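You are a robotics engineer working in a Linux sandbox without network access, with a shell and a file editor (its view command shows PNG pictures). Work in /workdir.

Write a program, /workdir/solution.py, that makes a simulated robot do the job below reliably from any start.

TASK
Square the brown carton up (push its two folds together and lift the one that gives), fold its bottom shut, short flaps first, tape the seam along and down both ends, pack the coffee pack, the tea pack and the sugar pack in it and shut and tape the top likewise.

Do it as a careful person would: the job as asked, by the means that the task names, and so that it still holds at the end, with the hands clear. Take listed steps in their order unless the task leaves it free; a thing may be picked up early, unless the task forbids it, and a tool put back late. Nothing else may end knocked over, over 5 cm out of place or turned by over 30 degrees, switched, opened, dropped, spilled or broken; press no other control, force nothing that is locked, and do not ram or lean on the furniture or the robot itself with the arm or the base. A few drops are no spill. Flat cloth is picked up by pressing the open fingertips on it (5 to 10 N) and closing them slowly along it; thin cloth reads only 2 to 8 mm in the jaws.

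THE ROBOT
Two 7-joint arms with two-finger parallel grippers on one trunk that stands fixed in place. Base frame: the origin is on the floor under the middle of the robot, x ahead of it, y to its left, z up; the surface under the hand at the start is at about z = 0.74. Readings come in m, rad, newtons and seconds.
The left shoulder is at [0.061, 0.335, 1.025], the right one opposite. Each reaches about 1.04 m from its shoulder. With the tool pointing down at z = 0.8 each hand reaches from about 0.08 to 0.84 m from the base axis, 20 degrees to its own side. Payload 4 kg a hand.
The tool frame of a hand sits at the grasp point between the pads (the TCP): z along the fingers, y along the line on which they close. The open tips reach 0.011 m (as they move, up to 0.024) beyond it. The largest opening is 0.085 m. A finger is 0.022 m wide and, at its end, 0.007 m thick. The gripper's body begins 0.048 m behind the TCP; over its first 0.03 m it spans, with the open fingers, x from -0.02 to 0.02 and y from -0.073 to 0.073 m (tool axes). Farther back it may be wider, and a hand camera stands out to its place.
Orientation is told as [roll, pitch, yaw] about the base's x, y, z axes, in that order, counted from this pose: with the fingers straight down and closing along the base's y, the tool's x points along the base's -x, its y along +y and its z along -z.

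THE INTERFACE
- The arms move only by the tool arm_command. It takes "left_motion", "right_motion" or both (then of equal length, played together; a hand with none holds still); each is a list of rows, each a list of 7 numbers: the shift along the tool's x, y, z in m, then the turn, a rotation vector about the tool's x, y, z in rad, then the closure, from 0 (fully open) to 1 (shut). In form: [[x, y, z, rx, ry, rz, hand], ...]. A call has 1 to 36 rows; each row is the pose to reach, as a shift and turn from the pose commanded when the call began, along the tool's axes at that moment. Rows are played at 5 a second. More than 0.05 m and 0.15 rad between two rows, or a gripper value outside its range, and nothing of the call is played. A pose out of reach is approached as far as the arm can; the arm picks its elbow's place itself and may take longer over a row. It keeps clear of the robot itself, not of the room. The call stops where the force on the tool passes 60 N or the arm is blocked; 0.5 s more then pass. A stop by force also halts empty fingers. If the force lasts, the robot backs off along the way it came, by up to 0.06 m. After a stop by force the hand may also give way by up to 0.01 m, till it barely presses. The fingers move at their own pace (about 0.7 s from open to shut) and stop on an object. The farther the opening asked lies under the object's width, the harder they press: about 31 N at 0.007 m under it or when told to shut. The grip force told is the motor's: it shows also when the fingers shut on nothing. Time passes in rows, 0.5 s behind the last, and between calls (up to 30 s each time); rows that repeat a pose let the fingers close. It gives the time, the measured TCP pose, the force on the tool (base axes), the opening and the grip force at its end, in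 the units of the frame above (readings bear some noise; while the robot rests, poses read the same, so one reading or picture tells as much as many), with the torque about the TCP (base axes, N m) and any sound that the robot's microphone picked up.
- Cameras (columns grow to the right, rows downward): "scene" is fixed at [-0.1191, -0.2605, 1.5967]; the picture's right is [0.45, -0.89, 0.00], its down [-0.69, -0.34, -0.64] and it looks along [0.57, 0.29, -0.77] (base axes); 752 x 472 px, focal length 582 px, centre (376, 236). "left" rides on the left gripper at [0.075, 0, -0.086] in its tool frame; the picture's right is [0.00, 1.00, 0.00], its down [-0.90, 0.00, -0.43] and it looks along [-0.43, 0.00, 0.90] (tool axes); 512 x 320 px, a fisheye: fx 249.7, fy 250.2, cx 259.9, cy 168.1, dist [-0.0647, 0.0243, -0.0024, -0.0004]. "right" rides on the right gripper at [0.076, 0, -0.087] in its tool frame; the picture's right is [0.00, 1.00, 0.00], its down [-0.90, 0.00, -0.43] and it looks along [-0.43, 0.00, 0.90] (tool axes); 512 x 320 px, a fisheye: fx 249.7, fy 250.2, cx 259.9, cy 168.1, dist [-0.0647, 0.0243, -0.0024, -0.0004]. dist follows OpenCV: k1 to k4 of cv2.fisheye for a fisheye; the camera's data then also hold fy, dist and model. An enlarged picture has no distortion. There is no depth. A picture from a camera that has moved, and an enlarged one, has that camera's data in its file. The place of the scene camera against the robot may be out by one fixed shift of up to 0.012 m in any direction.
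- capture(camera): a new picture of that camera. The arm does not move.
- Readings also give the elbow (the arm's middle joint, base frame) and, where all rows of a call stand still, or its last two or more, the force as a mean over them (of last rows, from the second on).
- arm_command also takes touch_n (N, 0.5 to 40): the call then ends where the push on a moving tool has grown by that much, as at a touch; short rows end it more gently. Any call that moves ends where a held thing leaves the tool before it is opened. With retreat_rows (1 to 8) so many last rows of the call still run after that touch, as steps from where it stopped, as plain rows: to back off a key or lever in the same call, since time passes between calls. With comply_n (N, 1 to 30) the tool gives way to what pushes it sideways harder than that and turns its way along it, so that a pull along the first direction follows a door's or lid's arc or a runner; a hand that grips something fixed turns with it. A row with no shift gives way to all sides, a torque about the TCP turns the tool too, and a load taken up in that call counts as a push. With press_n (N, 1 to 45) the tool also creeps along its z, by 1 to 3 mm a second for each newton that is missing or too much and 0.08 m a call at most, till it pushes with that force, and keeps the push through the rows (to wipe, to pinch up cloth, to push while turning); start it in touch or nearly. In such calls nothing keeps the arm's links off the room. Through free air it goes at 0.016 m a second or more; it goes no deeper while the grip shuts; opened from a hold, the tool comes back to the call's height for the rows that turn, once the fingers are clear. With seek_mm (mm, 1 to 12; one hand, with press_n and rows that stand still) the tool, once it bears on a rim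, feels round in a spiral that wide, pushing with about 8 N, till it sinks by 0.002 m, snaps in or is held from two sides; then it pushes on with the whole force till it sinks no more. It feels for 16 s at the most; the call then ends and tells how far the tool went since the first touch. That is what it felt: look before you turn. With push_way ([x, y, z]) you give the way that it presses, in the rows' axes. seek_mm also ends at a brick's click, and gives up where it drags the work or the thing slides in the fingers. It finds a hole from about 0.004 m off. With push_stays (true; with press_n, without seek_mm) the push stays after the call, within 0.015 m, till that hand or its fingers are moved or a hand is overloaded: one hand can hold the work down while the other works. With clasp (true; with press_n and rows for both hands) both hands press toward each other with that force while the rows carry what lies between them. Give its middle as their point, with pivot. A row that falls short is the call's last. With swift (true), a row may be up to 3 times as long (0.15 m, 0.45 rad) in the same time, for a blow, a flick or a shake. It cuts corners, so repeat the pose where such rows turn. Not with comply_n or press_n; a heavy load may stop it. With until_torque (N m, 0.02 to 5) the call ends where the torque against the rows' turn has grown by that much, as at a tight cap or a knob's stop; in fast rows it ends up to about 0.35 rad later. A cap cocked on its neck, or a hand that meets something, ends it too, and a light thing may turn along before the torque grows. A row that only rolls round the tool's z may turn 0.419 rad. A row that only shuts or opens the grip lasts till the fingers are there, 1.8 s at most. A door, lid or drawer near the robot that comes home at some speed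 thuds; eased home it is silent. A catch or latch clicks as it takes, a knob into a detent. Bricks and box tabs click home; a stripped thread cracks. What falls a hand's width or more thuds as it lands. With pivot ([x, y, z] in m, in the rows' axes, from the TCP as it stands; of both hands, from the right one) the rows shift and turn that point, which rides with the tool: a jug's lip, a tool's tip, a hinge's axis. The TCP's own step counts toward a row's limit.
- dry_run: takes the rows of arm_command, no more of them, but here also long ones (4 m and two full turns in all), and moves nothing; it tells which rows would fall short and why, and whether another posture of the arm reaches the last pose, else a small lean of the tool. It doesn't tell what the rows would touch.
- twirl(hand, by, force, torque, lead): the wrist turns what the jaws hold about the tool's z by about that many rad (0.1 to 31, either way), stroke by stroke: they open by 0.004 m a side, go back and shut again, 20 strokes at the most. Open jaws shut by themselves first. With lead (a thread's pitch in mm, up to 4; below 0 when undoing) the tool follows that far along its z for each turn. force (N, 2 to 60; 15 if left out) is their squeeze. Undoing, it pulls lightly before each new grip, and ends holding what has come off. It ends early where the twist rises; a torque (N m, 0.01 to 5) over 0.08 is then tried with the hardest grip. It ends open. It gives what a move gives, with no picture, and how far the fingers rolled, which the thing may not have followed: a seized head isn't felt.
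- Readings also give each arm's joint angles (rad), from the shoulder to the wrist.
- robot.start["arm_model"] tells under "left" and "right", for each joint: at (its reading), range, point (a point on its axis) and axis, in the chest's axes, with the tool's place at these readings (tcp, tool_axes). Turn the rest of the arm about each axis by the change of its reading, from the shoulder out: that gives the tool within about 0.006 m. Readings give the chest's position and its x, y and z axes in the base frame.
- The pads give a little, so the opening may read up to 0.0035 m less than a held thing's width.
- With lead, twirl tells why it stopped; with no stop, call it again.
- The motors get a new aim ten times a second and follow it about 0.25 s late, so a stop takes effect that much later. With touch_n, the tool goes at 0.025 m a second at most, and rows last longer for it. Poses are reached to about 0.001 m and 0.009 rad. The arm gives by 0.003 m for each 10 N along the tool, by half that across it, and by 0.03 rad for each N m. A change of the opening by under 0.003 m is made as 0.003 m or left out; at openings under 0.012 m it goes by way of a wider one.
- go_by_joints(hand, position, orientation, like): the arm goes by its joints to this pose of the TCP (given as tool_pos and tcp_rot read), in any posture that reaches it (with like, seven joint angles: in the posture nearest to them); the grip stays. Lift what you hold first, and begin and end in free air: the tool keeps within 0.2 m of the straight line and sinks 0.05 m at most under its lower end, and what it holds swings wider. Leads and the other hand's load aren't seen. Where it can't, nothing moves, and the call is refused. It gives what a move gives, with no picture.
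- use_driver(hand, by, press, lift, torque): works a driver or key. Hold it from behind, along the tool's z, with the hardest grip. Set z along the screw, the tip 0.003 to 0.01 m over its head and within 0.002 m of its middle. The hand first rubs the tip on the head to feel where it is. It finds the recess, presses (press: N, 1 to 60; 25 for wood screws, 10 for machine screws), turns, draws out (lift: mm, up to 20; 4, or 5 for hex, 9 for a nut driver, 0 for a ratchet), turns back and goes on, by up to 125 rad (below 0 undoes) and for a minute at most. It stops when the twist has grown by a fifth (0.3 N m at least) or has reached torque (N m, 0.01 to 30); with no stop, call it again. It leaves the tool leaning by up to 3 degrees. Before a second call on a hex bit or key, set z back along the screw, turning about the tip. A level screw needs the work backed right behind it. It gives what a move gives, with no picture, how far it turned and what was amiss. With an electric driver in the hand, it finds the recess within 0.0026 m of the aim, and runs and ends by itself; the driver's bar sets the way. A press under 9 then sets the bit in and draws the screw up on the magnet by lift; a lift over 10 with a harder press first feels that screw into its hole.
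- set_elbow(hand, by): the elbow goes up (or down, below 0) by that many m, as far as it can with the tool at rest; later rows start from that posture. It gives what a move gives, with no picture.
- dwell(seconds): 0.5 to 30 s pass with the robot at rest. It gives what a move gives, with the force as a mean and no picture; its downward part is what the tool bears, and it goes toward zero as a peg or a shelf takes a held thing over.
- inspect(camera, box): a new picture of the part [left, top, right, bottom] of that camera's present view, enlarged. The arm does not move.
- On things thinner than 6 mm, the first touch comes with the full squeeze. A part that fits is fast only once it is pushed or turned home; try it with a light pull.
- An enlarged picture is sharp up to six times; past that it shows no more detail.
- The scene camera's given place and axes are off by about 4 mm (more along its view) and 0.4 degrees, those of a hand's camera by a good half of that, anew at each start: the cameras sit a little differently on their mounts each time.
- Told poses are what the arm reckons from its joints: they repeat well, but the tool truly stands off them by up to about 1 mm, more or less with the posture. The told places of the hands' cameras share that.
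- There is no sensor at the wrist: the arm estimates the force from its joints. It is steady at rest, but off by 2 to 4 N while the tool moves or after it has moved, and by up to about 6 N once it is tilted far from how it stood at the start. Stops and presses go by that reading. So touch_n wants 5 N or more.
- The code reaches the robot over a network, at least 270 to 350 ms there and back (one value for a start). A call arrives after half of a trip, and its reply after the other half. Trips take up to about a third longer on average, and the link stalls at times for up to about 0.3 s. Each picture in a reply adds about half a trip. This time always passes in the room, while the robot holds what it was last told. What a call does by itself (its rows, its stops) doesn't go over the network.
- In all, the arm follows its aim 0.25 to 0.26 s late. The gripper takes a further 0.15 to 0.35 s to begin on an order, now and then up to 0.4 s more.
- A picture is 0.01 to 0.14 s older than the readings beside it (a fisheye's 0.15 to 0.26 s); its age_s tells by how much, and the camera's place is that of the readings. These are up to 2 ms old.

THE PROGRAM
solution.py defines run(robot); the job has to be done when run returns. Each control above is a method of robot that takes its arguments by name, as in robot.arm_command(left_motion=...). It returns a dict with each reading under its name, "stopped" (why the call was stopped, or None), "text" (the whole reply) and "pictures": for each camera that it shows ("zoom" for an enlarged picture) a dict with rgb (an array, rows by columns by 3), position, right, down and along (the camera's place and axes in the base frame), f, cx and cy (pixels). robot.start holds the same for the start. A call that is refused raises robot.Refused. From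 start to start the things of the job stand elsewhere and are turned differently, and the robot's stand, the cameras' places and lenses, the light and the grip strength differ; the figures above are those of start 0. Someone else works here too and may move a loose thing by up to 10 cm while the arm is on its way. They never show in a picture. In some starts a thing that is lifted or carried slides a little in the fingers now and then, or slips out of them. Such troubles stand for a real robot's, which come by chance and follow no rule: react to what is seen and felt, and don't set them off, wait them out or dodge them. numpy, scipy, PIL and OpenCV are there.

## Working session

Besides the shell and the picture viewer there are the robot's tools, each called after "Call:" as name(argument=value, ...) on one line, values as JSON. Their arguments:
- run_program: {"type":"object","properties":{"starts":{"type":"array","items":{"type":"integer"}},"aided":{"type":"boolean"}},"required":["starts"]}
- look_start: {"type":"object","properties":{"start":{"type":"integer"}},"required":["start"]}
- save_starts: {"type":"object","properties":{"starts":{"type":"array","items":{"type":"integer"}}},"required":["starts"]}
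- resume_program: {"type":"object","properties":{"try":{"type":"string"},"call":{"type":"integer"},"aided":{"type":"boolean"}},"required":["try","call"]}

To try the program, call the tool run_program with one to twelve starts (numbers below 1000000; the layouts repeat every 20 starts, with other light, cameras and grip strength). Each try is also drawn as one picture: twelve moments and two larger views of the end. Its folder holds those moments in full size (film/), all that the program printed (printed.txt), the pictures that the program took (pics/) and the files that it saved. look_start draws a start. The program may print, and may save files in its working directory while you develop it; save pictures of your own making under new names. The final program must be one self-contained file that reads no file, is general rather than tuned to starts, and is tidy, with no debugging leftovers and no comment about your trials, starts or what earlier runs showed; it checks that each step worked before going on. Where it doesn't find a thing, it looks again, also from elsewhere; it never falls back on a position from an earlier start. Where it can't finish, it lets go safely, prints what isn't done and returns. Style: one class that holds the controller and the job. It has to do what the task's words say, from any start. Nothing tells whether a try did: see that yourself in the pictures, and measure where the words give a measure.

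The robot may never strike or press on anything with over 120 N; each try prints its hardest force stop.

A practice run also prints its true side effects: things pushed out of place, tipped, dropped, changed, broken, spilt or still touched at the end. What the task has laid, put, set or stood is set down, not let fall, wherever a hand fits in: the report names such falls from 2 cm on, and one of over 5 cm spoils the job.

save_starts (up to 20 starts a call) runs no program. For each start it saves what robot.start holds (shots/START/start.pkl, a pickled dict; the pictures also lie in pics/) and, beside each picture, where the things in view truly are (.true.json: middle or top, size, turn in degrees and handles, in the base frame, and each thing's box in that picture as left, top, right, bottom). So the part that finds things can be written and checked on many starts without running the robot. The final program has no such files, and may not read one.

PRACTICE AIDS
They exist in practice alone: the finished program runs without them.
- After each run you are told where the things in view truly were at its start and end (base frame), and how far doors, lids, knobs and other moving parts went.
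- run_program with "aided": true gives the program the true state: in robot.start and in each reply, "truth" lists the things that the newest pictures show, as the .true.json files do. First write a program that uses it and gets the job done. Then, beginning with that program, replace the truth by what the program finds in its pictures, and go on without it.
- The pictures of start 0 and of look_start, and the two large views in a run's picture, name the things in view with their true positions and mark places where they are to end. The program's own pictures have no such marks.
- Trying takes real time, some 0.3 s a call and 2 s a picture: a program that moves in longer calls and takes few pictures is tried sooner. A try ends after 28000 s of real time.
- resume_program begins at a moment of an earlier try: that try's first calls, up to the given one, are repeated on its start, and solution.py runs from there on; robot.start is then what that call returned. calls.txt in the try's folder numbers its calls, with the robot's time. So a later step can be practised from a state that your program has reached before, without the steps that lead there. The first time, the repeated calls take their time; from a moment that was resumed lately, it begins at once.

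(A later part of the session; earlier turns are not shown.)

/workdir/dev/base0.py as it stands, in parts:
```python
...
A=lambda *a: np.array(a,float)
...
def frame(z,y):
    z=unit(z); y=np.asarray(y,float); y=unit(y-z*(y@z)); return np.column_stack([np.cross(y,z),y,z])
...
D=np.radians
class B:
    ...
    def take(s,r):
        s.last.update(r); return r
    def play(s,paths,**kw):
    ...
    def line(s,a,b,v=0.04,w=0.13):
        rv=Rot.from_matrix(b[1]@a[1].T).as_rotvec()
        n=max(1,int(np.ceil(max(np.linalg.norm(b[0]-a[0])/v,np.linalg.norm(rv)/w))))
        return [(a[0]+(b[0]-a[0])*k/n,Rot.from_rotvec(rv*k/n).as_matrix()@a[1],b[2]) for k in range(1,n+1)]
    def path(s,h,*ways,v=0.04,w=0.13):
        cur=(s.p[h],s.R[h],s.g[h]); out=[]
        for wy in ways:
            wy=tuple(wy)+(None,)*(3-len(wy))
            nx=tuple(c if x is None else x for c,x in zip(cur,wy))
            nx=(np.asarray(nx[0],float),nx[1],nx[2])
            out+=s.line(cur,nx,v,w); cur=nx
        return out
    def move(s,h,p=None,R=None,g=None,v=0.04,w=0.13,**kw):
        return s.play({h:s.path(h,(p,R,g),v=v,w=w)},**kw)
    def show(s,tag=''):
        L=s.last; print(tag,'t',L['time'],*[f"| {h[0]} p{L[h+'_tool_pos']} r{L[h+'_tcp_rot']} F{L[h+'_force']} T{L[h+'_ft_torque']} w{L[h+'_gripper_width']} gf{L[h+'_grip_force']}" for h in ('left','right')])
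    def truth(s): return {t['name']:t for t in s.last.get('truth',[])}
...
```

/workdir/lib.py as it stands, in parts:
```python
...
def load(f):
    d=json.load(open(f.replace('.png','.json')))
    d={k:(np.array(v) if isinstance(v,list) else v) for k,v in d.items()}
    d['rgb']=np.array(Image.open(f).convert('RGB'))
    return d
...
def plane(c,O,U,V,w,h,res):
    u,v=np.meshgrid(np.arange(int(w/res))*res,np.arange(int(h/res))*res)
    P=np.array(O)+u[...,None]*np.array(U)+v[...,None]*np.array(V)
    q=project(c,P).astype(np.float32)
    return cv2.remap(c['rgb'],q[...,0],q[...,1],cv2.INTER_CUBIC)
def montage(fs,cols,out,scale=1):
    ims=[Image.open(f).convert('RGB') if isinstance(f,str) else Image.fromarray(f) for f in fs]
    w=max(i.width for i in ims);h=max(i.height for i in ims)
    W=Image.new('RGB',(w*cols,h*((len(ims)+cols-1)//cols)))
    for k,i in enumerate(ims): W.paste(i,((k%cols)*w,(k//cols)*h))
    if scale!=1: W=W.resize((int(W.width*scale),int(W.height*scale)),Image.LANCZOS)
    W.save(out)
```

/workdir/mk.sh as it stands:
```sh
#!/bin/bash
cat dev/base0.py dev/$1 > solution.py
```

View /workdir/tmp/a.png

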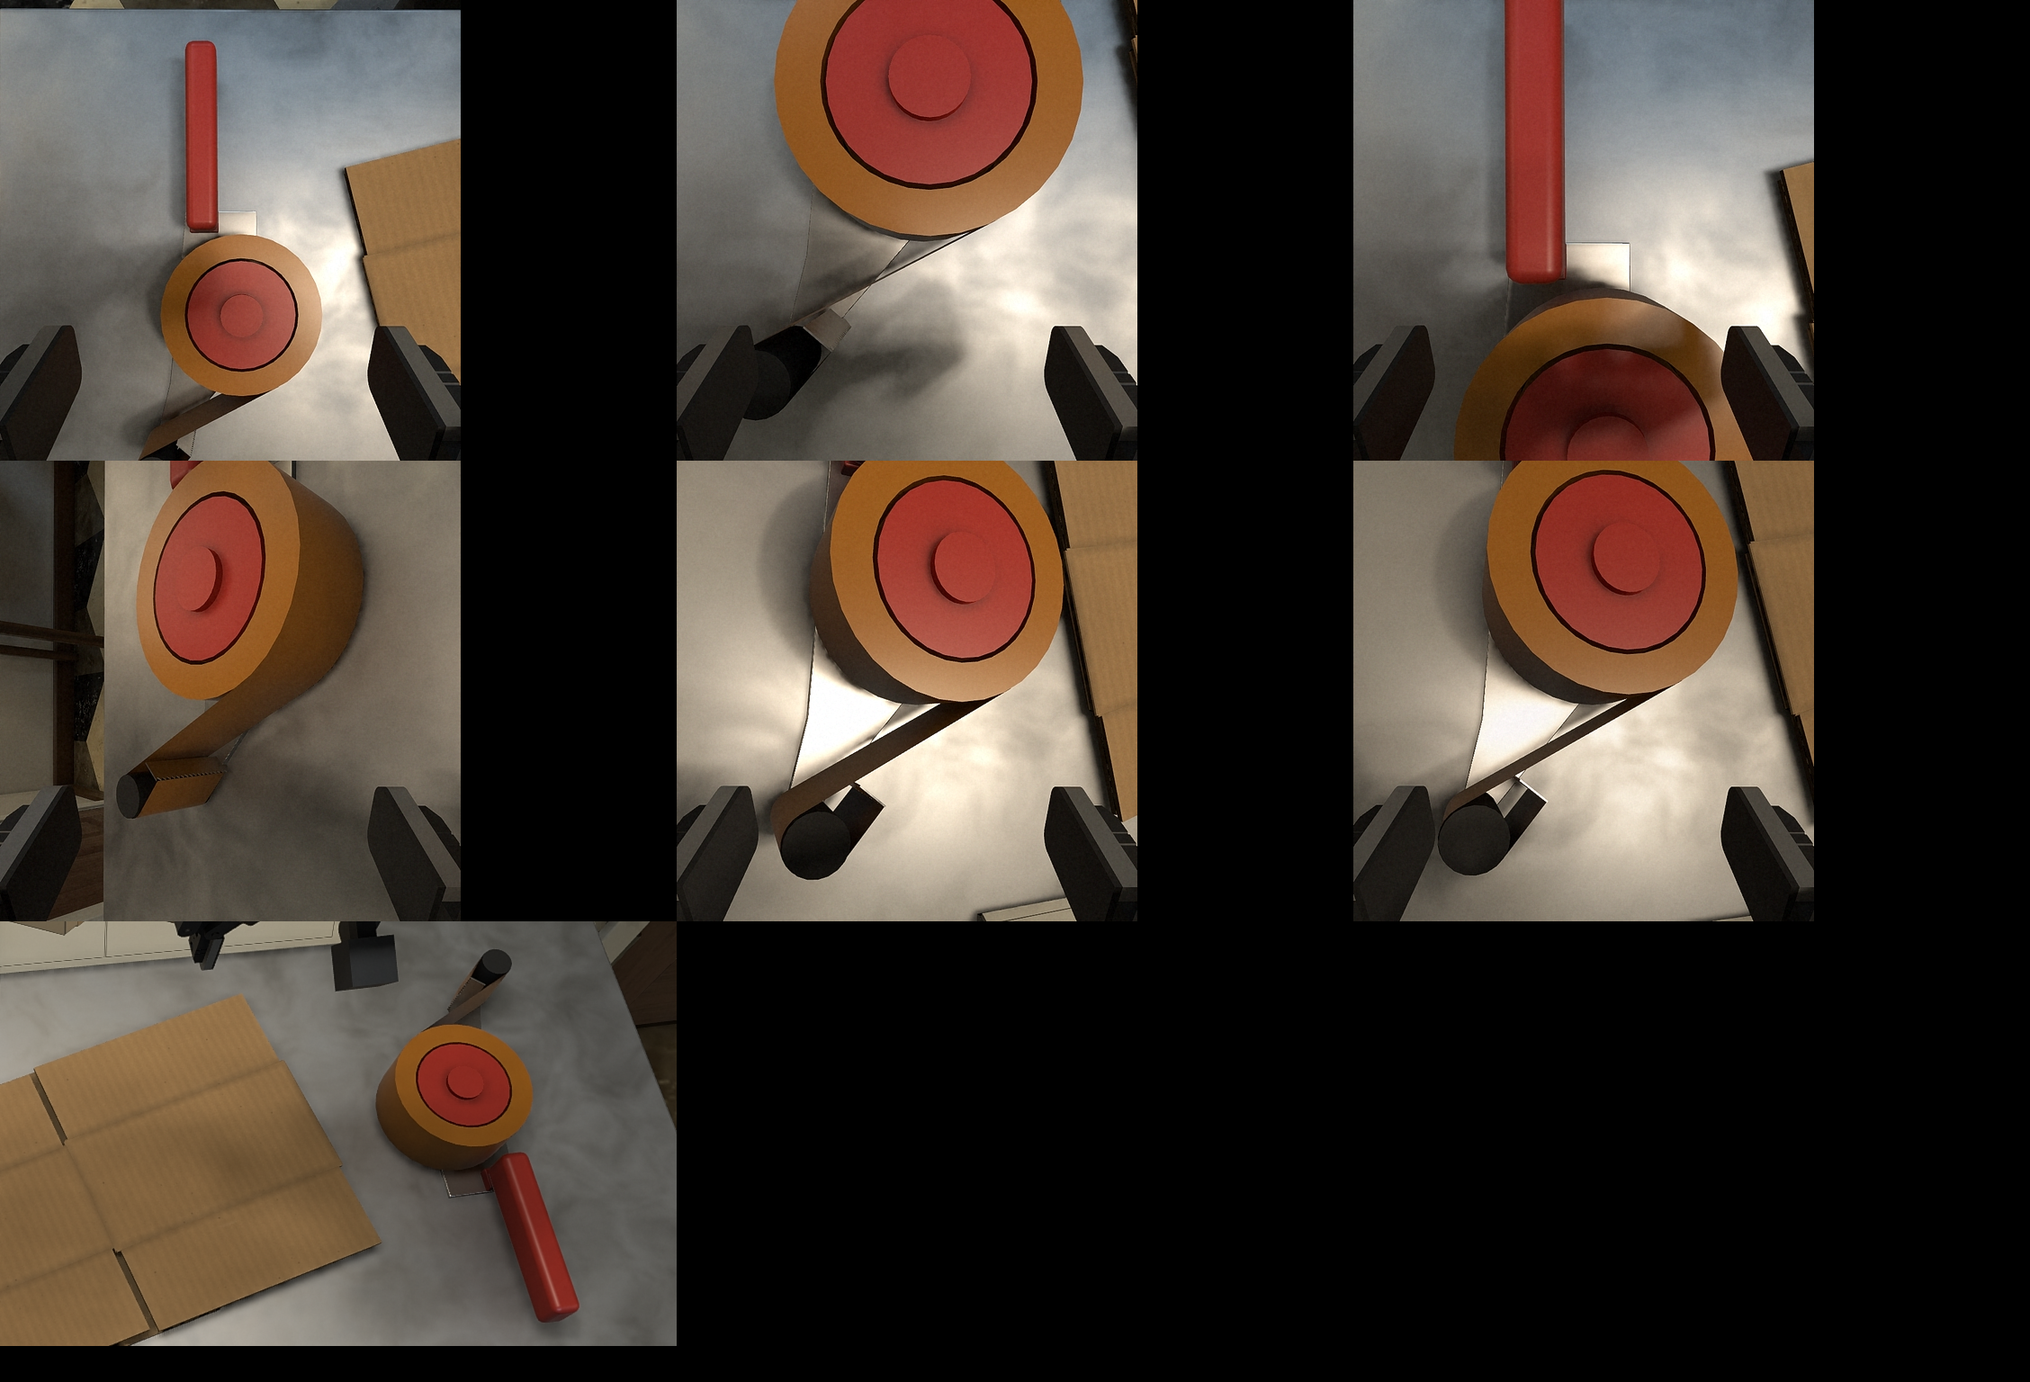

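```bash
cd /workdir; python3 -c "
from lib import *
ims=[]
for n,z in [('010',.794),('013',.794),('015',.794),('013',.743)]:
    c=load(f'runs/004_start5/pics/{n}_zoom.png')
    im=plane(c,[0.53,-0.40,z],[1,0,0],[0,-1,0],0.10,0.08,0.00014)
    im=(255*(im/255.)**0.6).astype(np.uint8)
    for k in range(11): 
        cv2.line(im,(int(k*.01/.00014),0),(int(k*.01/.00014),999),(0,255,0),1); cv2.line(im,(0,int(k*.01/.00014)),(999,int(k*.01/.00014)),(0,255,0),1)
    ims.append(im)
montage(ims,2,'tmp/a.png')
ims=[]
for n,z in [('003',.795),('003',.783)]:
    c=load(f'runs/004_start5/pics/{n}_zoom.png')
    im=plane(c,[0.29,-0.33,z],[1,0,0],[0,-1,0],0.33,0.15,0.00025)
    for k in range(34): 
        cv2.line(im,(int(k*40),0),(int(k*40),999),(0,255,0),1); cv2.line(im,(0,int(k*40)),(1999,int(k*40)),(0,255,0),1)
    ims.append(im)
montage(ims,1,'tmp/b.png',0.8)
"
```

```text
(no output)
```

View /workdir/tmp/a.png

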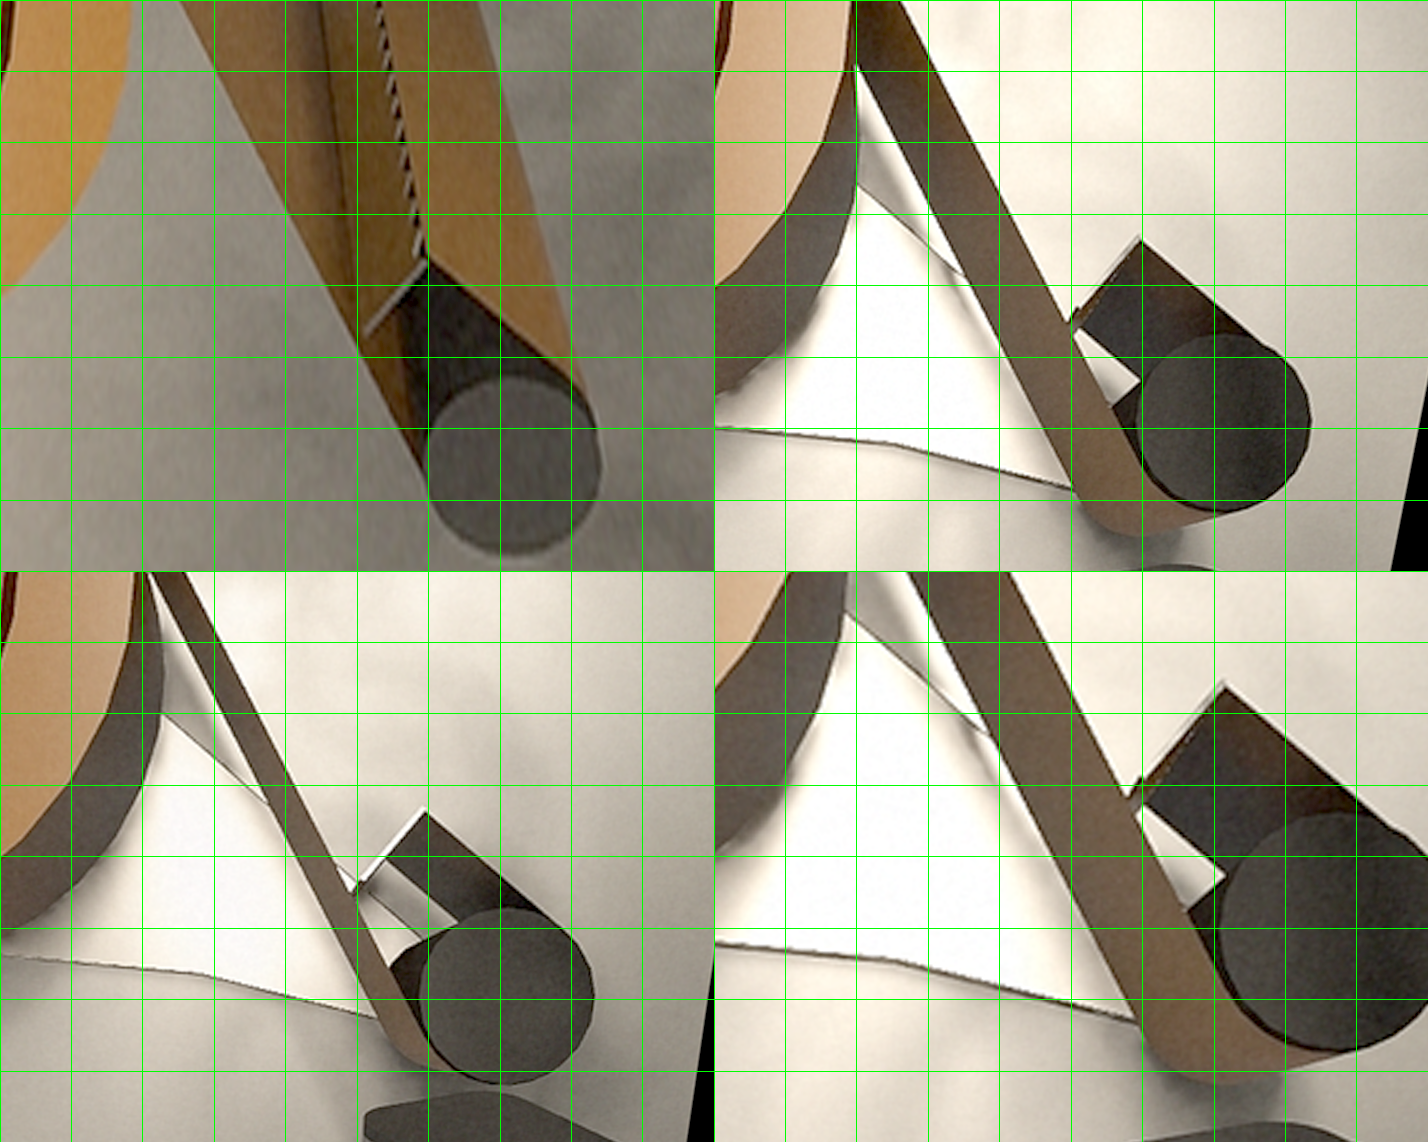

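View /workdir/tmp/b.png

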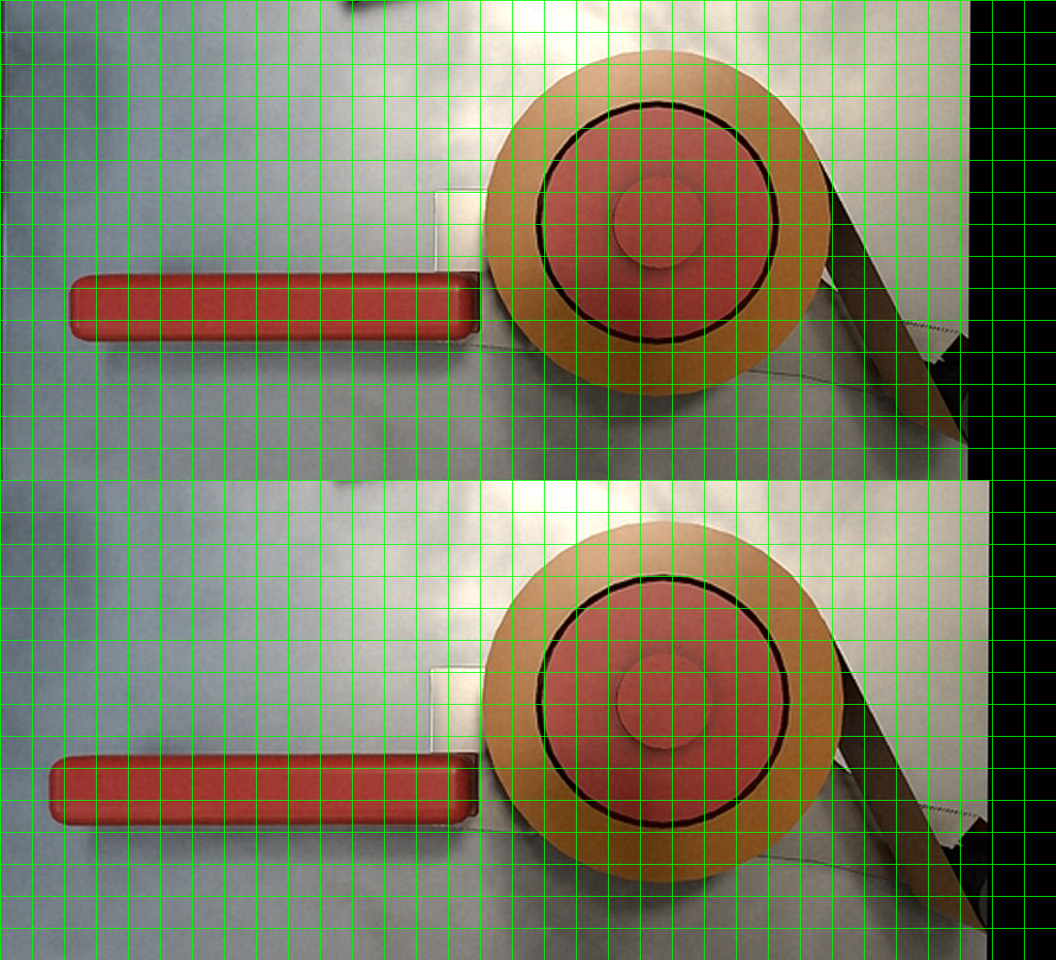

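```bash
cd /workdir
cat > kin.py <<'EOF'
import pickle, numpy as np
from scipy.spatial.transform import Rotation as Rot
S=pickle.load(open('/workdir/shots/0/start.pkl','rb')); M=S['arm_model']; CH=np.array([0,0,1.0248])
def rodr(a,t):
    K=np.array([[0,-a[2],a[1]],[a[2],0,-a[0]],[-a[1],a[0],0]]); return np.eye(3)+np.sin(t)*K+(1-np.cos(t))*K@K
def fk(h,q):
    m=M[h]; R=np.eye(3); t=CH.copy(); P=[];Ax=[]
    for i in range(7):
        a=np.array(m['axis'][i]);a=a/np.linalg.norm(a);p=np.array(m['point'][i]); P.append(R@p+t); Ax.append(R@a)
        Ri=rodr(a,q[i]-m['at'][i]); t=t+R@(p-Ri@p); R=R@Ri
    return R@np.array(m['tcp'])+t, R@np.array(m['tool_axes']).T, np.array(P), np.array(Ax)
def ik(h,p,R,q,it=60,pull=0.0):
    q=np.array(q,float); rg=np.array(M[h]['range'])
    for k in range(it):
        p0,R0,P,Ax=fk(h,q); e=np.r_[p-p0,0.3*Rot.from_matrix(R@R0.T).as_rotvec()]
        J=np.vstack([np.cross(Ax,p0-P).T,0.3*Ax.T]); Ji=J.T@np.linalg.inv(J@J.T+1e-4*np.eye(6))
        dq=Ji@e
        if pull:
            g=-((q-rg.mean(1))/(rg[:,1]-rg[:,0])*2)**5
            dq+=pull*(np.eye(7)-Ji@J)@g*(k<it-10)
        elif np.linalg.norm(e)<1e-4: break
        q=np.clip(q+dq*min(1,0.3/max(1e-9,abs(dq).max())),rg[:,0],rg[:,1])
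    return q,np.linalg.norm(e)
EOF
cat > dev/e2.py <<'EOF'
def ang(b,cam='scene'):
    b.take(b.r.capture(camera=cam)); T=b.truth()
    print('   ',{k.replace('brown carton ',''):v['now'] for k,v in T.items() if 'now' in v}, {k:v for k,v in T.get('brown carton',{}).items() if k in('centre','yaw','tilt')})
def run(robot):
    b=B(robot); T=b.truth(); c=T['brown carton']; yw=D(c['yaw'])
    u=-A(np.cos(yw),np.sin(yw),0); v=np.cross(u,Z)
    Apt=A(*c['centre'][:2],0.74)+0.1*u; Bpt=Apt-0.2*u; Cpt=Apt-0.34*u
    # left: shut fingers, down, wide face against the fold; 
    RL=frame(-Z,u); 
    t=D(25)
    RR=frame(-Z*np.cos(t)+u*np.sin(t),u)
    tipL=Apt+0.013*u+0.002*Z; tipR=Cpt-0.016*u+0.005*Z
    b.play({'left':b.path('left',(tipL+0.12*Z,RL,1.)),'right':b.path('right',(tipR+0.12*Z-RR[:,2]*.024,RR,1.))}); print(b.last['text'])
    b.move('left',tipL+0.04*Z); b.move('left',tipL+0.01*Z,v=0.003,touch_n=6); b.show('L touch'); b.move('left',b.p['left']+0.002*Z)
    b.move('right',tipR+0.015*Z-RR[:,2]*.024); b.move('right',tipR-0.01*Z-RR[:,2]*.024,v=0.003,touch_n=6); b.show('R touch'); b.move('right',b.p['right']+0.001*Z)
    ang(b)
    for k in range(5):
        b.move('right',b.p['right']+0.004*u,v=0.002); b.show('push')
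    ang(b)
    p0=b.p['right'].copy()
    for th in [5,10,20,30,45,60,75,90]:
        a=D(th); p=p0+0.135*((1-np.cos(a))*u+np.sin(a)*Z)
        b.move('right',p,v=0.008); b.show(str(th))
        if th in(10,45,90): ang(b)
    b.move('right',b.p['right']-0.1*u,v=0.01); ang(b)
    b.take(robot.dwell(seconds=10)); ang(b)
EOF
./mk.sh e2.py
```

```text
(no output)
```

Call:
run_program(starts=[5], aided=true)

```text
start 5: the program ran to its end; ended at 47 s after 29 calls; force stops 0; side effects: none; picture: runs/005_start5/film.png
truly, at the start (base frame, m): brown carton middle [0.446, -0.056, 0.742], turned -76.0 degrees; coffee pack middle [0.324, 0.219, 0.76], turned 125.0 degrees; brown carton inside top [0.403, -0.067, 0.813], turned -76.0 degrees; tea pack middle [0.453, 0.131, 0.759], turned -40.0 degrees; sugar pack middle [0.668, 0.156, 0.756], turned 117.0 degrees; brown carton back wall middle [0.48, -0.191, 0.751], turned to 178.0 degrees (shut 90.0, open 0.0); brown carton back top flap middle [0.564, -0.17, 0.751], turned to 0.0 degrees (shut 90.0, open 0.0); brown carton back bottom flap middle [0.396, -0.212, 0.751], turned to 0.0 degrees (shut 90.0, open 0.0); brown carton front top flap middle [0.53, -0.035, 0.742], turned to 0.0 degrees (shut 90.0, open 0.0); carton leaflet middle [0.766, -0.149, 0.873], turned -92.0 degrees; brown carton left wall middle [0.438, -0.026, 0.748], turned to 2.0 degrees (shut 90.0, open 0.0); red tape gun middle [0.457, -0.407, 0.769], turned 0.0 degrees; brown carton left top flap middle [0.518, -0.006, 0.748], turned to 0.0 degrees (shut 90.0, open 0.0); brown carton front bottom flap middle [0.362, -0.077, 0.742], turned to 0.0 degrees (shut 90.0, open 0.0); brown carton left bottom flap middle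 [0.359, -0.047, 0.748], turned to 0.0 degrees (shut 90.0, open 0.0); serving board middle [0.48, 0.465, 0.748], turned -90.0 degrees
truly, at the end (base frame, m): brown carton middle [0.446, -0.056, 0.742], turned -76.0 degrees; coffee pack middle [0.324, 0.219, 0.76], turned 125.0 degrees; brown carton inside top [0.403, -0.067, 0.813], turned -76.0 degrees; tea pack middle [0.453, 0.131, 0.759], turned -40.0 degrees; sugar pack middle [0.668, 0.156, 0.756], turned 117.0 degrees; brown carton left wall middle [0.438, -0.026, 0.748], turned to 2.0 degrees (shut 90.0, open 0.0); brown carton left top flap middle [0.518, -0.006, 0.748], turned to 0.0 degrees (shut 90.0, open 0.0); brown carton left bottom flap middle [0.359, -0.047, 0.748], turned to 0.0 degrees (shut 90.0, open 0.0); brown carton front top flap middle [0.53, -0.035, 0.742], turned to 0.0 degrees (shut 90.0, open 0.0); brown carton front bottom flap middle [0.362, -0.077, 0.742], turned to 0.0 degrees (shut 90.0, open 0.0); brown carton back wall middle [0.48, -0.191, 0.751], turned to 178.0 degrees (shut 90.0, open 0.0); brown carton back bottom flap middle [0.396, -0.212, 0.751], turned to 0.0 degrees (shut 90.0, open 0.0); brown carton back top flap middle [0.564, -0.17, 0.751], turned to 0.0 degrees (shut 90.0, open 0.0); red tape gun middle [0.456, -0.412, 0.769], turned -1.0 degrees; carton leaflet middle [0.766, -0.149, 0.873], turned -92.0 degrees; serving board middle [0.48, 0.465, 0.748], turned -90.0 degrees
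truly, parts that move: brown carton back wall turns from 90 (shut) to 0 (open) degrees: 178 at the start, 178 to 178 on the way, 178 at the end; brown carton back top flap turns from 90 (shut) to 0 (open) degrees: 0 at the start, 0 to 0 on the way, 0 at the end; brown carton back bottom flap turns from 90 (shut) to 0 (open) degrees: 0 at the start, 0 to 0 on the way, 0 at the end; brown carton front top flap turns from 90 (shut) to 0 (open) degrees: 0 at the start, 0 to 0 on the way, 0 at the end; brown carton left wall turns from 90 (shut) to 0 (open) degrees: 2 at the start, 2 to 2 on the way, 2 at the end; brown carton left top flap turns from 90 (shut) to 0 (open) degrees: 0 at the start, 0 to 0 on the way, 0 at the end; brown carton front bottom flap turns from 90 (shut) to 0 (open) degrees: 0 at the start, 0 to 0 on the way, 0 at the end; brown carton left bottom flap turns from 90 (shut) to 0 (open) degrees: 0 at the start, 0 to 0 on the way, 0 at the end
ft top flap': 0.0, 'back wall': 178.0, 'left bottom flap': 0.0, 'front top flap': 0.0, 'front bottom flap': 0.0, 'back bottom flap': 0.0, 'back top flap': 0.0} {'centre': [0.446, -0.056, 0.742], 'yaw': -76.0, 'tilt': 0}
20 t 22.1 | l p[0.4191, 0.0538, 0.7658] r[-0.002, 0.0, 0.244] F[0.0, 1.2, -0.5] T[-0.2, 0.01, -0.08] w0.0 gf24.7 | r p[0.5031, -0.2869, 0.8278] r[0.433, 0.0, 0.243] F[1.7, 0.1, -1.2] T[0.19, 0.42, -0.03] w0.0 gf23.7
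30 t 23.5 | l p[0.4192, 0.0538, 0.7658] r[-0.002, 0.0, 0.244] F[0.1, 1.1, -0.4] T[-0.2, 0.01, -0.08] w0.0 gf24.7 | r p[0.5007, -0.2775, 0.8495] r[0.433, 0.0, 0.243] F[2.9, -0.6, 0.8] T[0.2, 0.34, 0.22] w0.0 gf23.7
45 t 25.3 | l p[0.4192, 0.0538, 0.7658] r[-0.002, 0.0, 0.244] F[0.1, 1.1, -0.5] T[-0.21, 0.01, -0.08] w0.0 gf25.6 | r p[0.4958, -0.2571, 0.8774] r[0.433, 0.0, 0.243] F[3.0, -0.3, -0.4] T[0.13, 0.5, 0.21] w0.0 gf24.4
    {'left wall': 2.0, 'left top flap': 0.0, 'left bottom flap': 0.0, 'back wall': 178.0, 'front top flap': 0.0, 'front bottom flap': 0.0, 'back bottom flap': 0.0, 'back top flap': 0.0} {'centre': [0.446, -0.056, 0.742], 'yaw': -76.0, 'tilt': 0}
60 t 27.6 | l p[0.4192, 0.0538, 0.7658] r[-0.002, 0.0, 0.244] F[0.1, 1.1, -0.5] T[-0.19, 0.02, -0.08] w0.0 gf24.9 | r p[0.4888, -0.2296, 0.8992] r[0.433, 0.0, 0.245] F[2.2, 1.5, -1.4] T[-0.13, 0.1, 0.16] w0.0 gf23.9
75 t 29.4 | l p[0.4192, 0.0538, 0.7658] r[-0.002, 0.0, 0.244] F[0.1, 1.1, -0.4] T[-0.19, 0.01, -0.08] w0.0 gf24.4 | r p[0.4816, -0.1973, 0.9126] r[0.435, 0.0, 0.243] F[1.8, -0.2, -0.2] T[0.05, 0.41, 0.21] w0.0 gf23.6
90 t 31.2 | l p[0.4192, 0.0538, 0.7658] r[-0.002, 0.0, 0.244] F[0.0, 1.1, -0.4] T[-0.19, 0.0, -0.08] w0.0 gf25.3 | r p[0.4734, -0.1639, 0.9175] r[0.433, 0.0, 0.245] F[2.0, -0.2, -0.1] T[-0.06, 0.34, 0.01] w0.0 gf24.1
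    {'left wall': 2.0, 'left top flap': 0.0, 'left bottom flap': 0.0, 'front top flap': 0.0, 'front bottom flap': 0.0, 'back wall': 178.0, 'back bottom flap': 0.0, 'back top flap': 0.0} {'centre': [0.446, -0.056, 0.742], 'yaw': -76.0, 'tilt': 0}
    {'left wall': 2.0, 'left top flap': 0.0, 'left bottom flap': 0.0, 'front top flap': 0.0, 'front bottom flap': 0.0, 'back wall': 178.0, 'back bottom flap': 0.0, 'back top flap': 0.0} {'centre': [0.446, -0.056, 0.742], 'yaw': -76.0, 'tilt': 0}
    {'left wall': 2.0, 'left top flap': 0.0, 'left bottom flap': 0.0, 'front top flap': 0.0, 'front bottom flap': 0.0, 'back wall': 178.0, 'back bottom flap': 0.0, 'back top flap': 0.0} {'centre': [0.446, -0.056, 0.742], 'yaw': -76.0, 'tilt': 0}
```

```bash
cd /workdir; grep touch runs/005_start5/printed.txt | cut -c1-300; python3 -c "
from lib import *
import glob
f=sorted(glob.glob('runs/005_start5/pics/*scene.png'))
montage(f[1:3],2,'tmp/a.png')"
python3 - <<'EOF'
import json,numpy as np
for i in range(20):
    T={}
    for c in ['scene','right','left']:
        for x in json.load(open(f'/workdir/shots/{i}/pics/000_{c}.true.json'))['things']: T[x['name']]=x
    ci=T['brown carton inside']; yw=np.radians(ci['yaw']); u=-np.array([np.cos(yw),np.sin(yw)]); v=np.array([u[1],-u[0]])
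    c=np.array(ci['top'][:2])+0.044*v-0.07*u
    out=f"{i} c {c.round(3)} yaw {ci['yaw']+90}"
    if 'red tape gun' in T:
        g=T['red tape gun']; a=np.radians(g['yaw']); R=np.array([[np.cos(a),-np.sin(a)],[np.sin(a),np.cos(a)]]); r=np.array(g['handles'][0][:2])+R@[.131,.0265]
        out+=f" roll(u,v) {np.round([(r-c)@u,(r-c)@v],3)}"
    for n in ['coffee pack','tea pack','sugar pack']:
        r=np.array(T[n]['centre'][:2]); out+=f" {np.round([(r-c)@u,(r-c)@v],2)}"
    if 'carton leaflet' in T: out+=f" leaf {T['carton leaflet']['centre'][0]-.097:.2f}"
    if 'serving board' in T: out+=f" board {T['serving board']['centre'][:2]}"
    print(out)
EOF
```

```text
L touch t 5.9 | l p[0.4189, 0.0535, 0.7641] r[-0.002, 0.0, 0.244] F[0.2, 2.1, 0.6] T[-0.33, 0.01, 0.08] w0.0 gf25.1 | r p[0.5101, -0.314, 0.8867] r[0.435, 0.0, 0.243] F[0.6, -0.1, 0.1] T[-0.02, 0.1, 0.06] w0.0 gf23.9
R touch t 9.7 | l p[0.4192, 0.0538, 0.7658] r[-0.002, 0.0, 0.244] F[0.1, 1.1, -0.5] T[-0.2, 0.01, -0.08] w0.0 gf24.9 | r p[0.5105, -0.3134, 0.7814] r[0.431, 0.0, 0.244] F[1.1, 1.5, 3.7] T[-0.18, 0.2, 0.05] w0.0 gf24.0
0 c [ 0.339 -0.066] yaw -6.0 [0.25 0.16] [ 0.27 -0.  ] [0.36 0.16] leaf 0.61 board [0.43, 0.515]
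1 c [ 0.412 -0.199] yaw 21.0 roll(u,v) [-0.309  0.047] [0.26 0.06] [0.37 0.09] [0.23 0.18] leaf 0.65 board [0.48, 0.415]
2 c [ 0.601 -0.084] yaw 4.0 roll(u,v) [-0.238 -0.044] [ 0.27 -0.15] [0.31 0.12] [ 0.31 -0.02] board [0.58, 0.515]
3 c [ 0.487 -0.319] yaw 8.0 roll(u,v) [-0.262  0.035] [0.45 0.02] [0.21 0.15] [0.26 0.02] leaf 0.73 board [0.53, 0.365]
4 c [ 0.449 -0.232] yaw -23.0 roll(u,v) [-0.202  0.17 ] [ 0.24 -0.15] [ 0.35 -0.25] [ 0.34 -0.08]
5 c [ 0.463 -0.124] yaw 14.0 roll(u,v) [-0.274 -0.035] [ 0.37 -0.05] [0.25 0.05] [0.22 0.27] leaf 0.67 board [0.48, 0.465]
6 c [ 0.545 -0.218] yaw -25.0 [ 0.27 -0.18] [ 0.35 -0.22] [ 0.29 -0.01] leaf 0.74
7 c [ 0.533 -0.18 ] yaw 36.0 roll(u,v) [-0.37  -0.043] [0.28 0.07] [0.16 0.21] [0.24 0.32]
8 c [ 0.561 -0.137] yaw 9.0 [ 0.25 -0.12] [ 0.34 -0.04] [0.21 0.15]
9 c [ 0.483 -0.09 ] yaw 36.0 [0.17 0.17] [0.17 0.34] [0.08 0.25] leaf 0.72 board [0.53, 0.465]
10 c [ 0.414 -0.183] yaw 3.0 [ 0.35 -0.  ] [0.26 0.16] [0.34 0.29] board [0.53, 0.415]
11 c [ 0.596 -0.192] yaw -41.0 roll(u,v) [-0.205  0.227] [ 0.1  -0.25] [ 0.25 -0.16] [ 0.28 -0.05] leaf 0.80 board [0.63, 0.365]
12 c [ 0.531 -0.134] yaw -13.0 roll(u,v) [-0.226  0.058] [ 0.2  -0.21] [ 0.31 -0.25] [ 0.27 -0.06] leaf 0.69 board [0.48, 0.465]
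13 c [ 0.513 -0.169] yaw -20.0 [ 0.19 -0.14] [ 0.33 -0.15] [0.35 0.05] board [0.53, 0.415]
14 c [ 0.491 -0.162] yaw -3.0 roll(u,v) [-0.268  0.186] [ 0.28 -0.12] [ 0.4  -0.05] [0.39 0.14] leaf 0.67 board [0.53, 0.465]
15 c [ 0.431 -0.224] yaw -10.0 roll(u,v) [-0.331  0.129] [ 0.21 -0.1 ] [0.31 0.07] [ 0.3  -0.14] leaf 0.66 board [0.48, 0.315]
16 c [ 0.477 -0.173] yaw -10.0 [ 0.33 -0.2 ] [ 0.24 -0.08] [0.27 0.03]
17 c [ 0.539 -0.139] yaw -1.0 [ 0.31 -0.15] [ 0.33 -0.04] [0.27 0.19]
18 c [ 0.446 -0.215] yaw 3.0 roll(u,v) [-0.296  0.   ] [ 0.32 -0.15] [ 0.29 -0.04] [0.28 0.15] leaf 0.60 board [0.43, 0.365]
19 c [ 0.468 -0.072] yaw 9.0 roll(u,v) [-0.292  0.075] [ 0.25 -0.03] [0.24 0.21] [0.01 0.2 ] board [0.53, 0.465]
```

View /workdir/tmp/a.png

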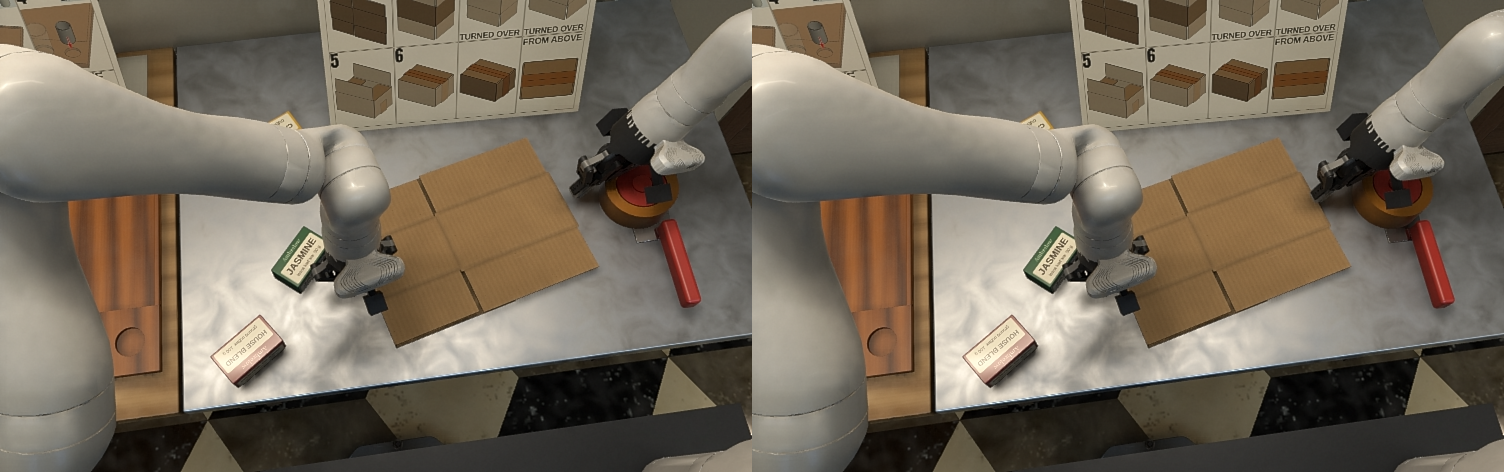

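```bash
cd /workdir; cat >> dev/base0.py <<'EOF'
def ang(b,cam='scene'):
    b.take(b.r.capture(camera=cam)); T=b.truth()
    sh=lambda k:''.join(w[0] for w in k.replace('brown carton ','').split())
    print('  ',' '.join(f"{sh(k)}={v['now']:.0f}" for k,v in sorted(T.items()) if 'now' in v), [v for k,v in T.get('brown carton',{}).items() if k in('centre','yaw','tilt')])
def sh(b,h,tag=''):
    L=b.last; print(tag,h[0],np.round(L[h+'_tool_pos'],4).tolist(),'F',L[h+'_force'],'T',L[h+'_ft_torque'],'w',L[h+'_gripper_width'],L[h+'_grip_force'])
    for l in L['text'].split('\n'):
        if any(k in l for k in ('reach','sound','heard','left the','slid')): print('     !',l[:200])
EOF
cat > dev/e2.py <<'EOF'
def run(robot):
    b=B(robot); T=b.truth(); c=T['brown carton']; yw=D(c['yaw'])
    u=-A(np.cos(yw),np.sin(yw),0); v=np.cross(u,Z)
    Apt=A(*c['centre'][:2],0.74)+0.1*u; Bpt=Apt-0.2*u; Cpt=Apt-0.34*u
    RL=frame(-Z,v)  # x = y cross z = v x -Z = +u : camera outward
    t=D(20)
    RR=frame(-Z*np.cos(t)+u*np.sin(t),-v)
    tipL=Apt+0.016*u+0.002*Z; tipR=Cpt-0.022*u+0.005*Z; e=.02
    b.play({'left':b.path('left',(tipL+0.12*Z,RL,.4)),'right':b.path('right',(tipR+0.12*Z-RR[:,2]*e,RR,.4))}); print(b.last['left_joint angles'],b.last['right_joint angles'])
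    b.move('left',tipL+0.04*Z); b.move('left',tipL+0.005*Z,v=0.003,touch_n=6); sh(b,'left','touch'); b.move('left',b.p['left']+0.002*Z)
    b.move('right',tipR+0.015*Z-RR[:,2]*e); b.move('right',tipR-0.01*Z-RR[:,2]*e,v=0.003,touch_n=6); sh(b,'right','touch'); b.move('right',b.p['right']+0.001*Z)
    for k in range(5):
        b.move('right',b.p['right']+0.004*u,v=0.002); sh(b,'right','push')
    ang(b)
    p0=b.p['right'].copy()
    for th in [5,10,20,30,45,60,75,90]:
        a=D(th); p=p0+0.135*((1-np.cos(a))*u+np.sin(a)*Z)
        b.move('right',p,v=0.008); sh(b,'right',str(th))
        if th in(10,45,90): ang(b)
    b.move('right',b.p['right']-0.1*u,v=0.01); ang(b)
    b.take(robot.dwell(seconds=10)); ang(b)
EOF
./mk.sh e2.py
```

```text
(no output)
```

Call:
run_program(starts=[1], aided=true)

```text
start 1: the program ran to its end; ended at 50 s after 28 calls; force stops 0; side effects: none; picture: runs/006_start1/film.png
truly, at the start (base frame, m): brown carton middle [0.387, -0.133, 0.742], turned -69.0 degrees; coffee pack middle [0.378, 0.068, 0.76], turned 88.0 degrees; brown carton inside top [0.346, -0.149, 0.813], turned -69.0 degrees; tea pack middle [0.363, 0.184, 0.759], turned -127.0 degrees; sugar pack middle [0.497, 0.082, 0.756], turned 101.0 degrees; brown carton back wall middle [0.438, -0.264, 0.751], turned to 178.0 degrees (shut 90.0, open 0.0); brown carton back bottom flap middle [0.358, -0.295, 0.751], turned to 0.0 degrees (shut 90.0, open 0.0); brown carton left top flap middle [0.453, -0.075, 0.748], turned to 0.0 degrees (shut 90.0, open 0.0); brown carton back top flap middle [0.518, -0.232, 0.751], turned to 0.0 degrees (shut 90.0, open 0.0); brown carton front top flap middle [0.468, -0.102, 0.742], turned to 0.0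 degrees (shut 90.0, open 0.0); carton leaflet middle [0.745, -0.108, 0.873], turned -98.0 degrees; red tape gun middle [0.53, -0.482, 0.769], turned 3.0 degrees; brown carton left wall middle [0.376, -0.105, 0.748], turned to 2.0 degrees (shut 90.0, open 0.0); brown carton front bottom flap middle [0.307, -0.165, 0.742], turned to 0.0 degrees (shut 90.0, open 0.0); brown carton left bottom flap middle [0.299, -0.135, 0.748], turned to 0.0 degrees (shut 90.0, open 0.0); serving board middle [0.48, 0.415, 0.748], turned -90.0 degrees
truly, at the end (base frame, m): brown carton middle [0.387, -0.133, 0.742], turned -69.0 degrees; coffee pack middle [0.378, 0.068, 0.76], turned 88.0 degrees; brown carton inside top [0.346, -0.149, 0.813], turned -69.0 degrees; tea pack middle [0.363, 0.184, 0.759], turned -127.0 degrees; sugar pack middle [0.497, 0.082, 0.756], turned 101.0 degrees; brown carton left wall middle [0.376, -0.105, 0.748], turned to 2.0 degrees (shut 90.0, open 0.0); brown carton left top flap middle [0.453, -0.075, 0.748], turned to 0.0 degrees (shut 90.0, open 0.0); brown carton left bottom flap middle [0.299, -0.135, 0.748], turned to 0.0 degrees (shut 90.0, open 0.0); brown carton front top flap middle [0.468, -0.102, 0.742], turned to 0.0 degrees (shut 90.0, open 0.0); brown carton front bottom flap middle [0.307, -0.165, 0.742], turned to 0.0 degrees (shut 90.0, open 0.0); brown carton back wall middle [0.438, -0.264, 0.751], turned to 178.0 degrees (shut 90.0, open 0.0); brown carton back top flap middle [0.518, -0.232, 0.751], turned to 0.0 degrees (shut 90.0, open 0.0); brown carton back bottom flap middle [0.358, -0.295, 0.751], turned to 0.0 degrees (shut 90.0, open 0.0); red tape gun middle [0.53, -0.482, 0.769], turned 3.0 degrees; carton leaflet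 middle [0.745, -0.108, 0.873], turned -98.0 degrees
truly, parts that move: brown carton back wall turns from 90 (shut) to 0 (open) degrees: 178 at the start, 178 to 178 on the way, 178 at the end; brown carton back bottom flap turns from 90 (shut) to 0 (open) degrees: 0 at the start, 0 to 0 on the way, 0 at the end; brown carton left top flap turns from 90 (shut) to 0 (open) degrees: 0 at the start, 0 to 0 on the way, 0 at the end; brown carton back top flap turns from 90 (shut) to 0 (open) degrees: 0 at the start, 0 to 0 on the way, 0 at the end; brown carton front top flap turns from 90 (shut) to 0 (open) degrees: 0 at the start, 0 to 0 on the way, 0 at the end; brown carton left wall turns from 90 (shut) to 0 (open) degrees: 2 at the start, 2 to 2 on the way, 2 at the end; brown carton front bottom flap turns from 90 (shut) to 0 (open) degrees: 0 at the start, 0 to 0 on the way, 0 at the end; brown carton left bottom flap turns from 90 (shut) to 0 (open) degrees: 0 at the start, 0 to 0 on the way, 0 at the end
[0.372, 0.723, -0.834, 1.731, 0.634, 0.976, 2.897] [-0.764, 1.482, -2.29, 1.738, 1.225, 2.047, 3.061]
STOP stopped in row 9 (left hand): the force on the tool changed by as much as was asked; the commanded pose now lies on the row's line, as far along as the tool got
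touch l [0.3453, -0.0251, 0.7611] F [-2.4, -0.5, 3.3] T [-0.11, -0.11, 0.15] w 0.0511 0.1
touch r [0.4464, -0.361, 0.8406] F [0.7, 0.6, 0.2] T [-0.05, -0.06, -0.03] w 0.0511 0.1
push r [0.4482, -0.3581, 0.8401] F [0.6, 1.9, -0.3] T [-0.23, -0.02, -0.05] w 0.0511 0.1
push r [0.4501, -0.3545, 0.8401] F [0.3, 1.5, -0.9] T [-0.15, -0.05, -0.09] w 0.0511 0.2
push r [0.4524, -0.3512, 0.8395] F [0.0, 1.6, -1.1] T [-0.24, -0.06, 0.04] w 0.0511 0.1
push r [0.4537, -0.3473, 0.8395] F [1.5, 0.4, -1.6] T [-0.04, 0.1, 0.05] w 0.0511 0.1
push r [0.4557, -0.3436, 0.8378] F [0.7, 1.5, -1.5] T [-0.05, -0.05, -0.02] w 0.0511 0.1
   bbf=0 btf=0 bw=178 fbf=0 ftf=0 lbf=0 ltf=0 lw=2 [[0.387, -0.133, 0.742], -69.0, 0]
5 r [0.4577, -0.3426, 0.8497] F [0.2, 0.5, -0.9] T [-0.1, -0.05, -0.06] w 0.0511 0.0
10 r [0.4602, -0.3394, 0.8611] F [0.3, 0.4, -1.2] T [0.0, 0.02, -0.05] w 0.0511 0.1
   bbf=0 btf=0 bw=178 fbf=0 ftf=0 lbf=0 ltf=0 lw=2 [[0.387, -0.133, 0.742], -69.0, 0]
20 r [0.4659, -0.3327, 0.8831] F [-1.8, 0.4, -1.7] T [0.1, -0.31, -0.16] w 0.0511 0.1
30 r [0.4736, -0.3217, 0.9024] F [0.7, 0.4, -0.5] T [0.03, -0.03, -0.05] w 0.0511 0.1
45 r [0.4872, -0.3009, 0.9262] F [-0.4, 1.4, -2.0] T [-0.02, -0.12, -0.03] w 0.0511 0.0
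   bbf=0 btf=0 bw=178 fbf=0 ftf=0 lbf=0 ltf=0 lw=2 [[0.387, -0.133, 0.742], -69.0, 0]
60 r [0.5034, -0.2739, 0.9434] F [-1.1, 0.5, 0.1] T [0.02, -0.37, -0.04] w 0.0511 0.1
75 r [0.5206, -0.2448, 0.9519] F [0.3, 0.7, -0.7] T [0.04, -0.11, 0.0] w 0.0511 0.2
90 r [0.5374, -0.2134, 0.9512] F [-0.6, 0.2, -1.1] T [0.08, -0.2, -0.08] w 0.0511 0.0
   bbf=0 btf=0 bw=178 fbf=0 ftf=0 lbf=0 ltf=0 lw=2 [[0.387, -0.133, 0.742], -69.0, 0]
   bbf=0 btf=0 bw=178 fbf=0 ftf=0 lbf=0 ltf=0 lw=2 [[0.387, -0.133, 0.742], -69.0, 0]
   bbf=0 btf=0 bw=178 fbf=0 ftf=0 lbf=0 ltf=0 lw=2 [[0.387, -0.133, 0.742], -69.0, 0]
```

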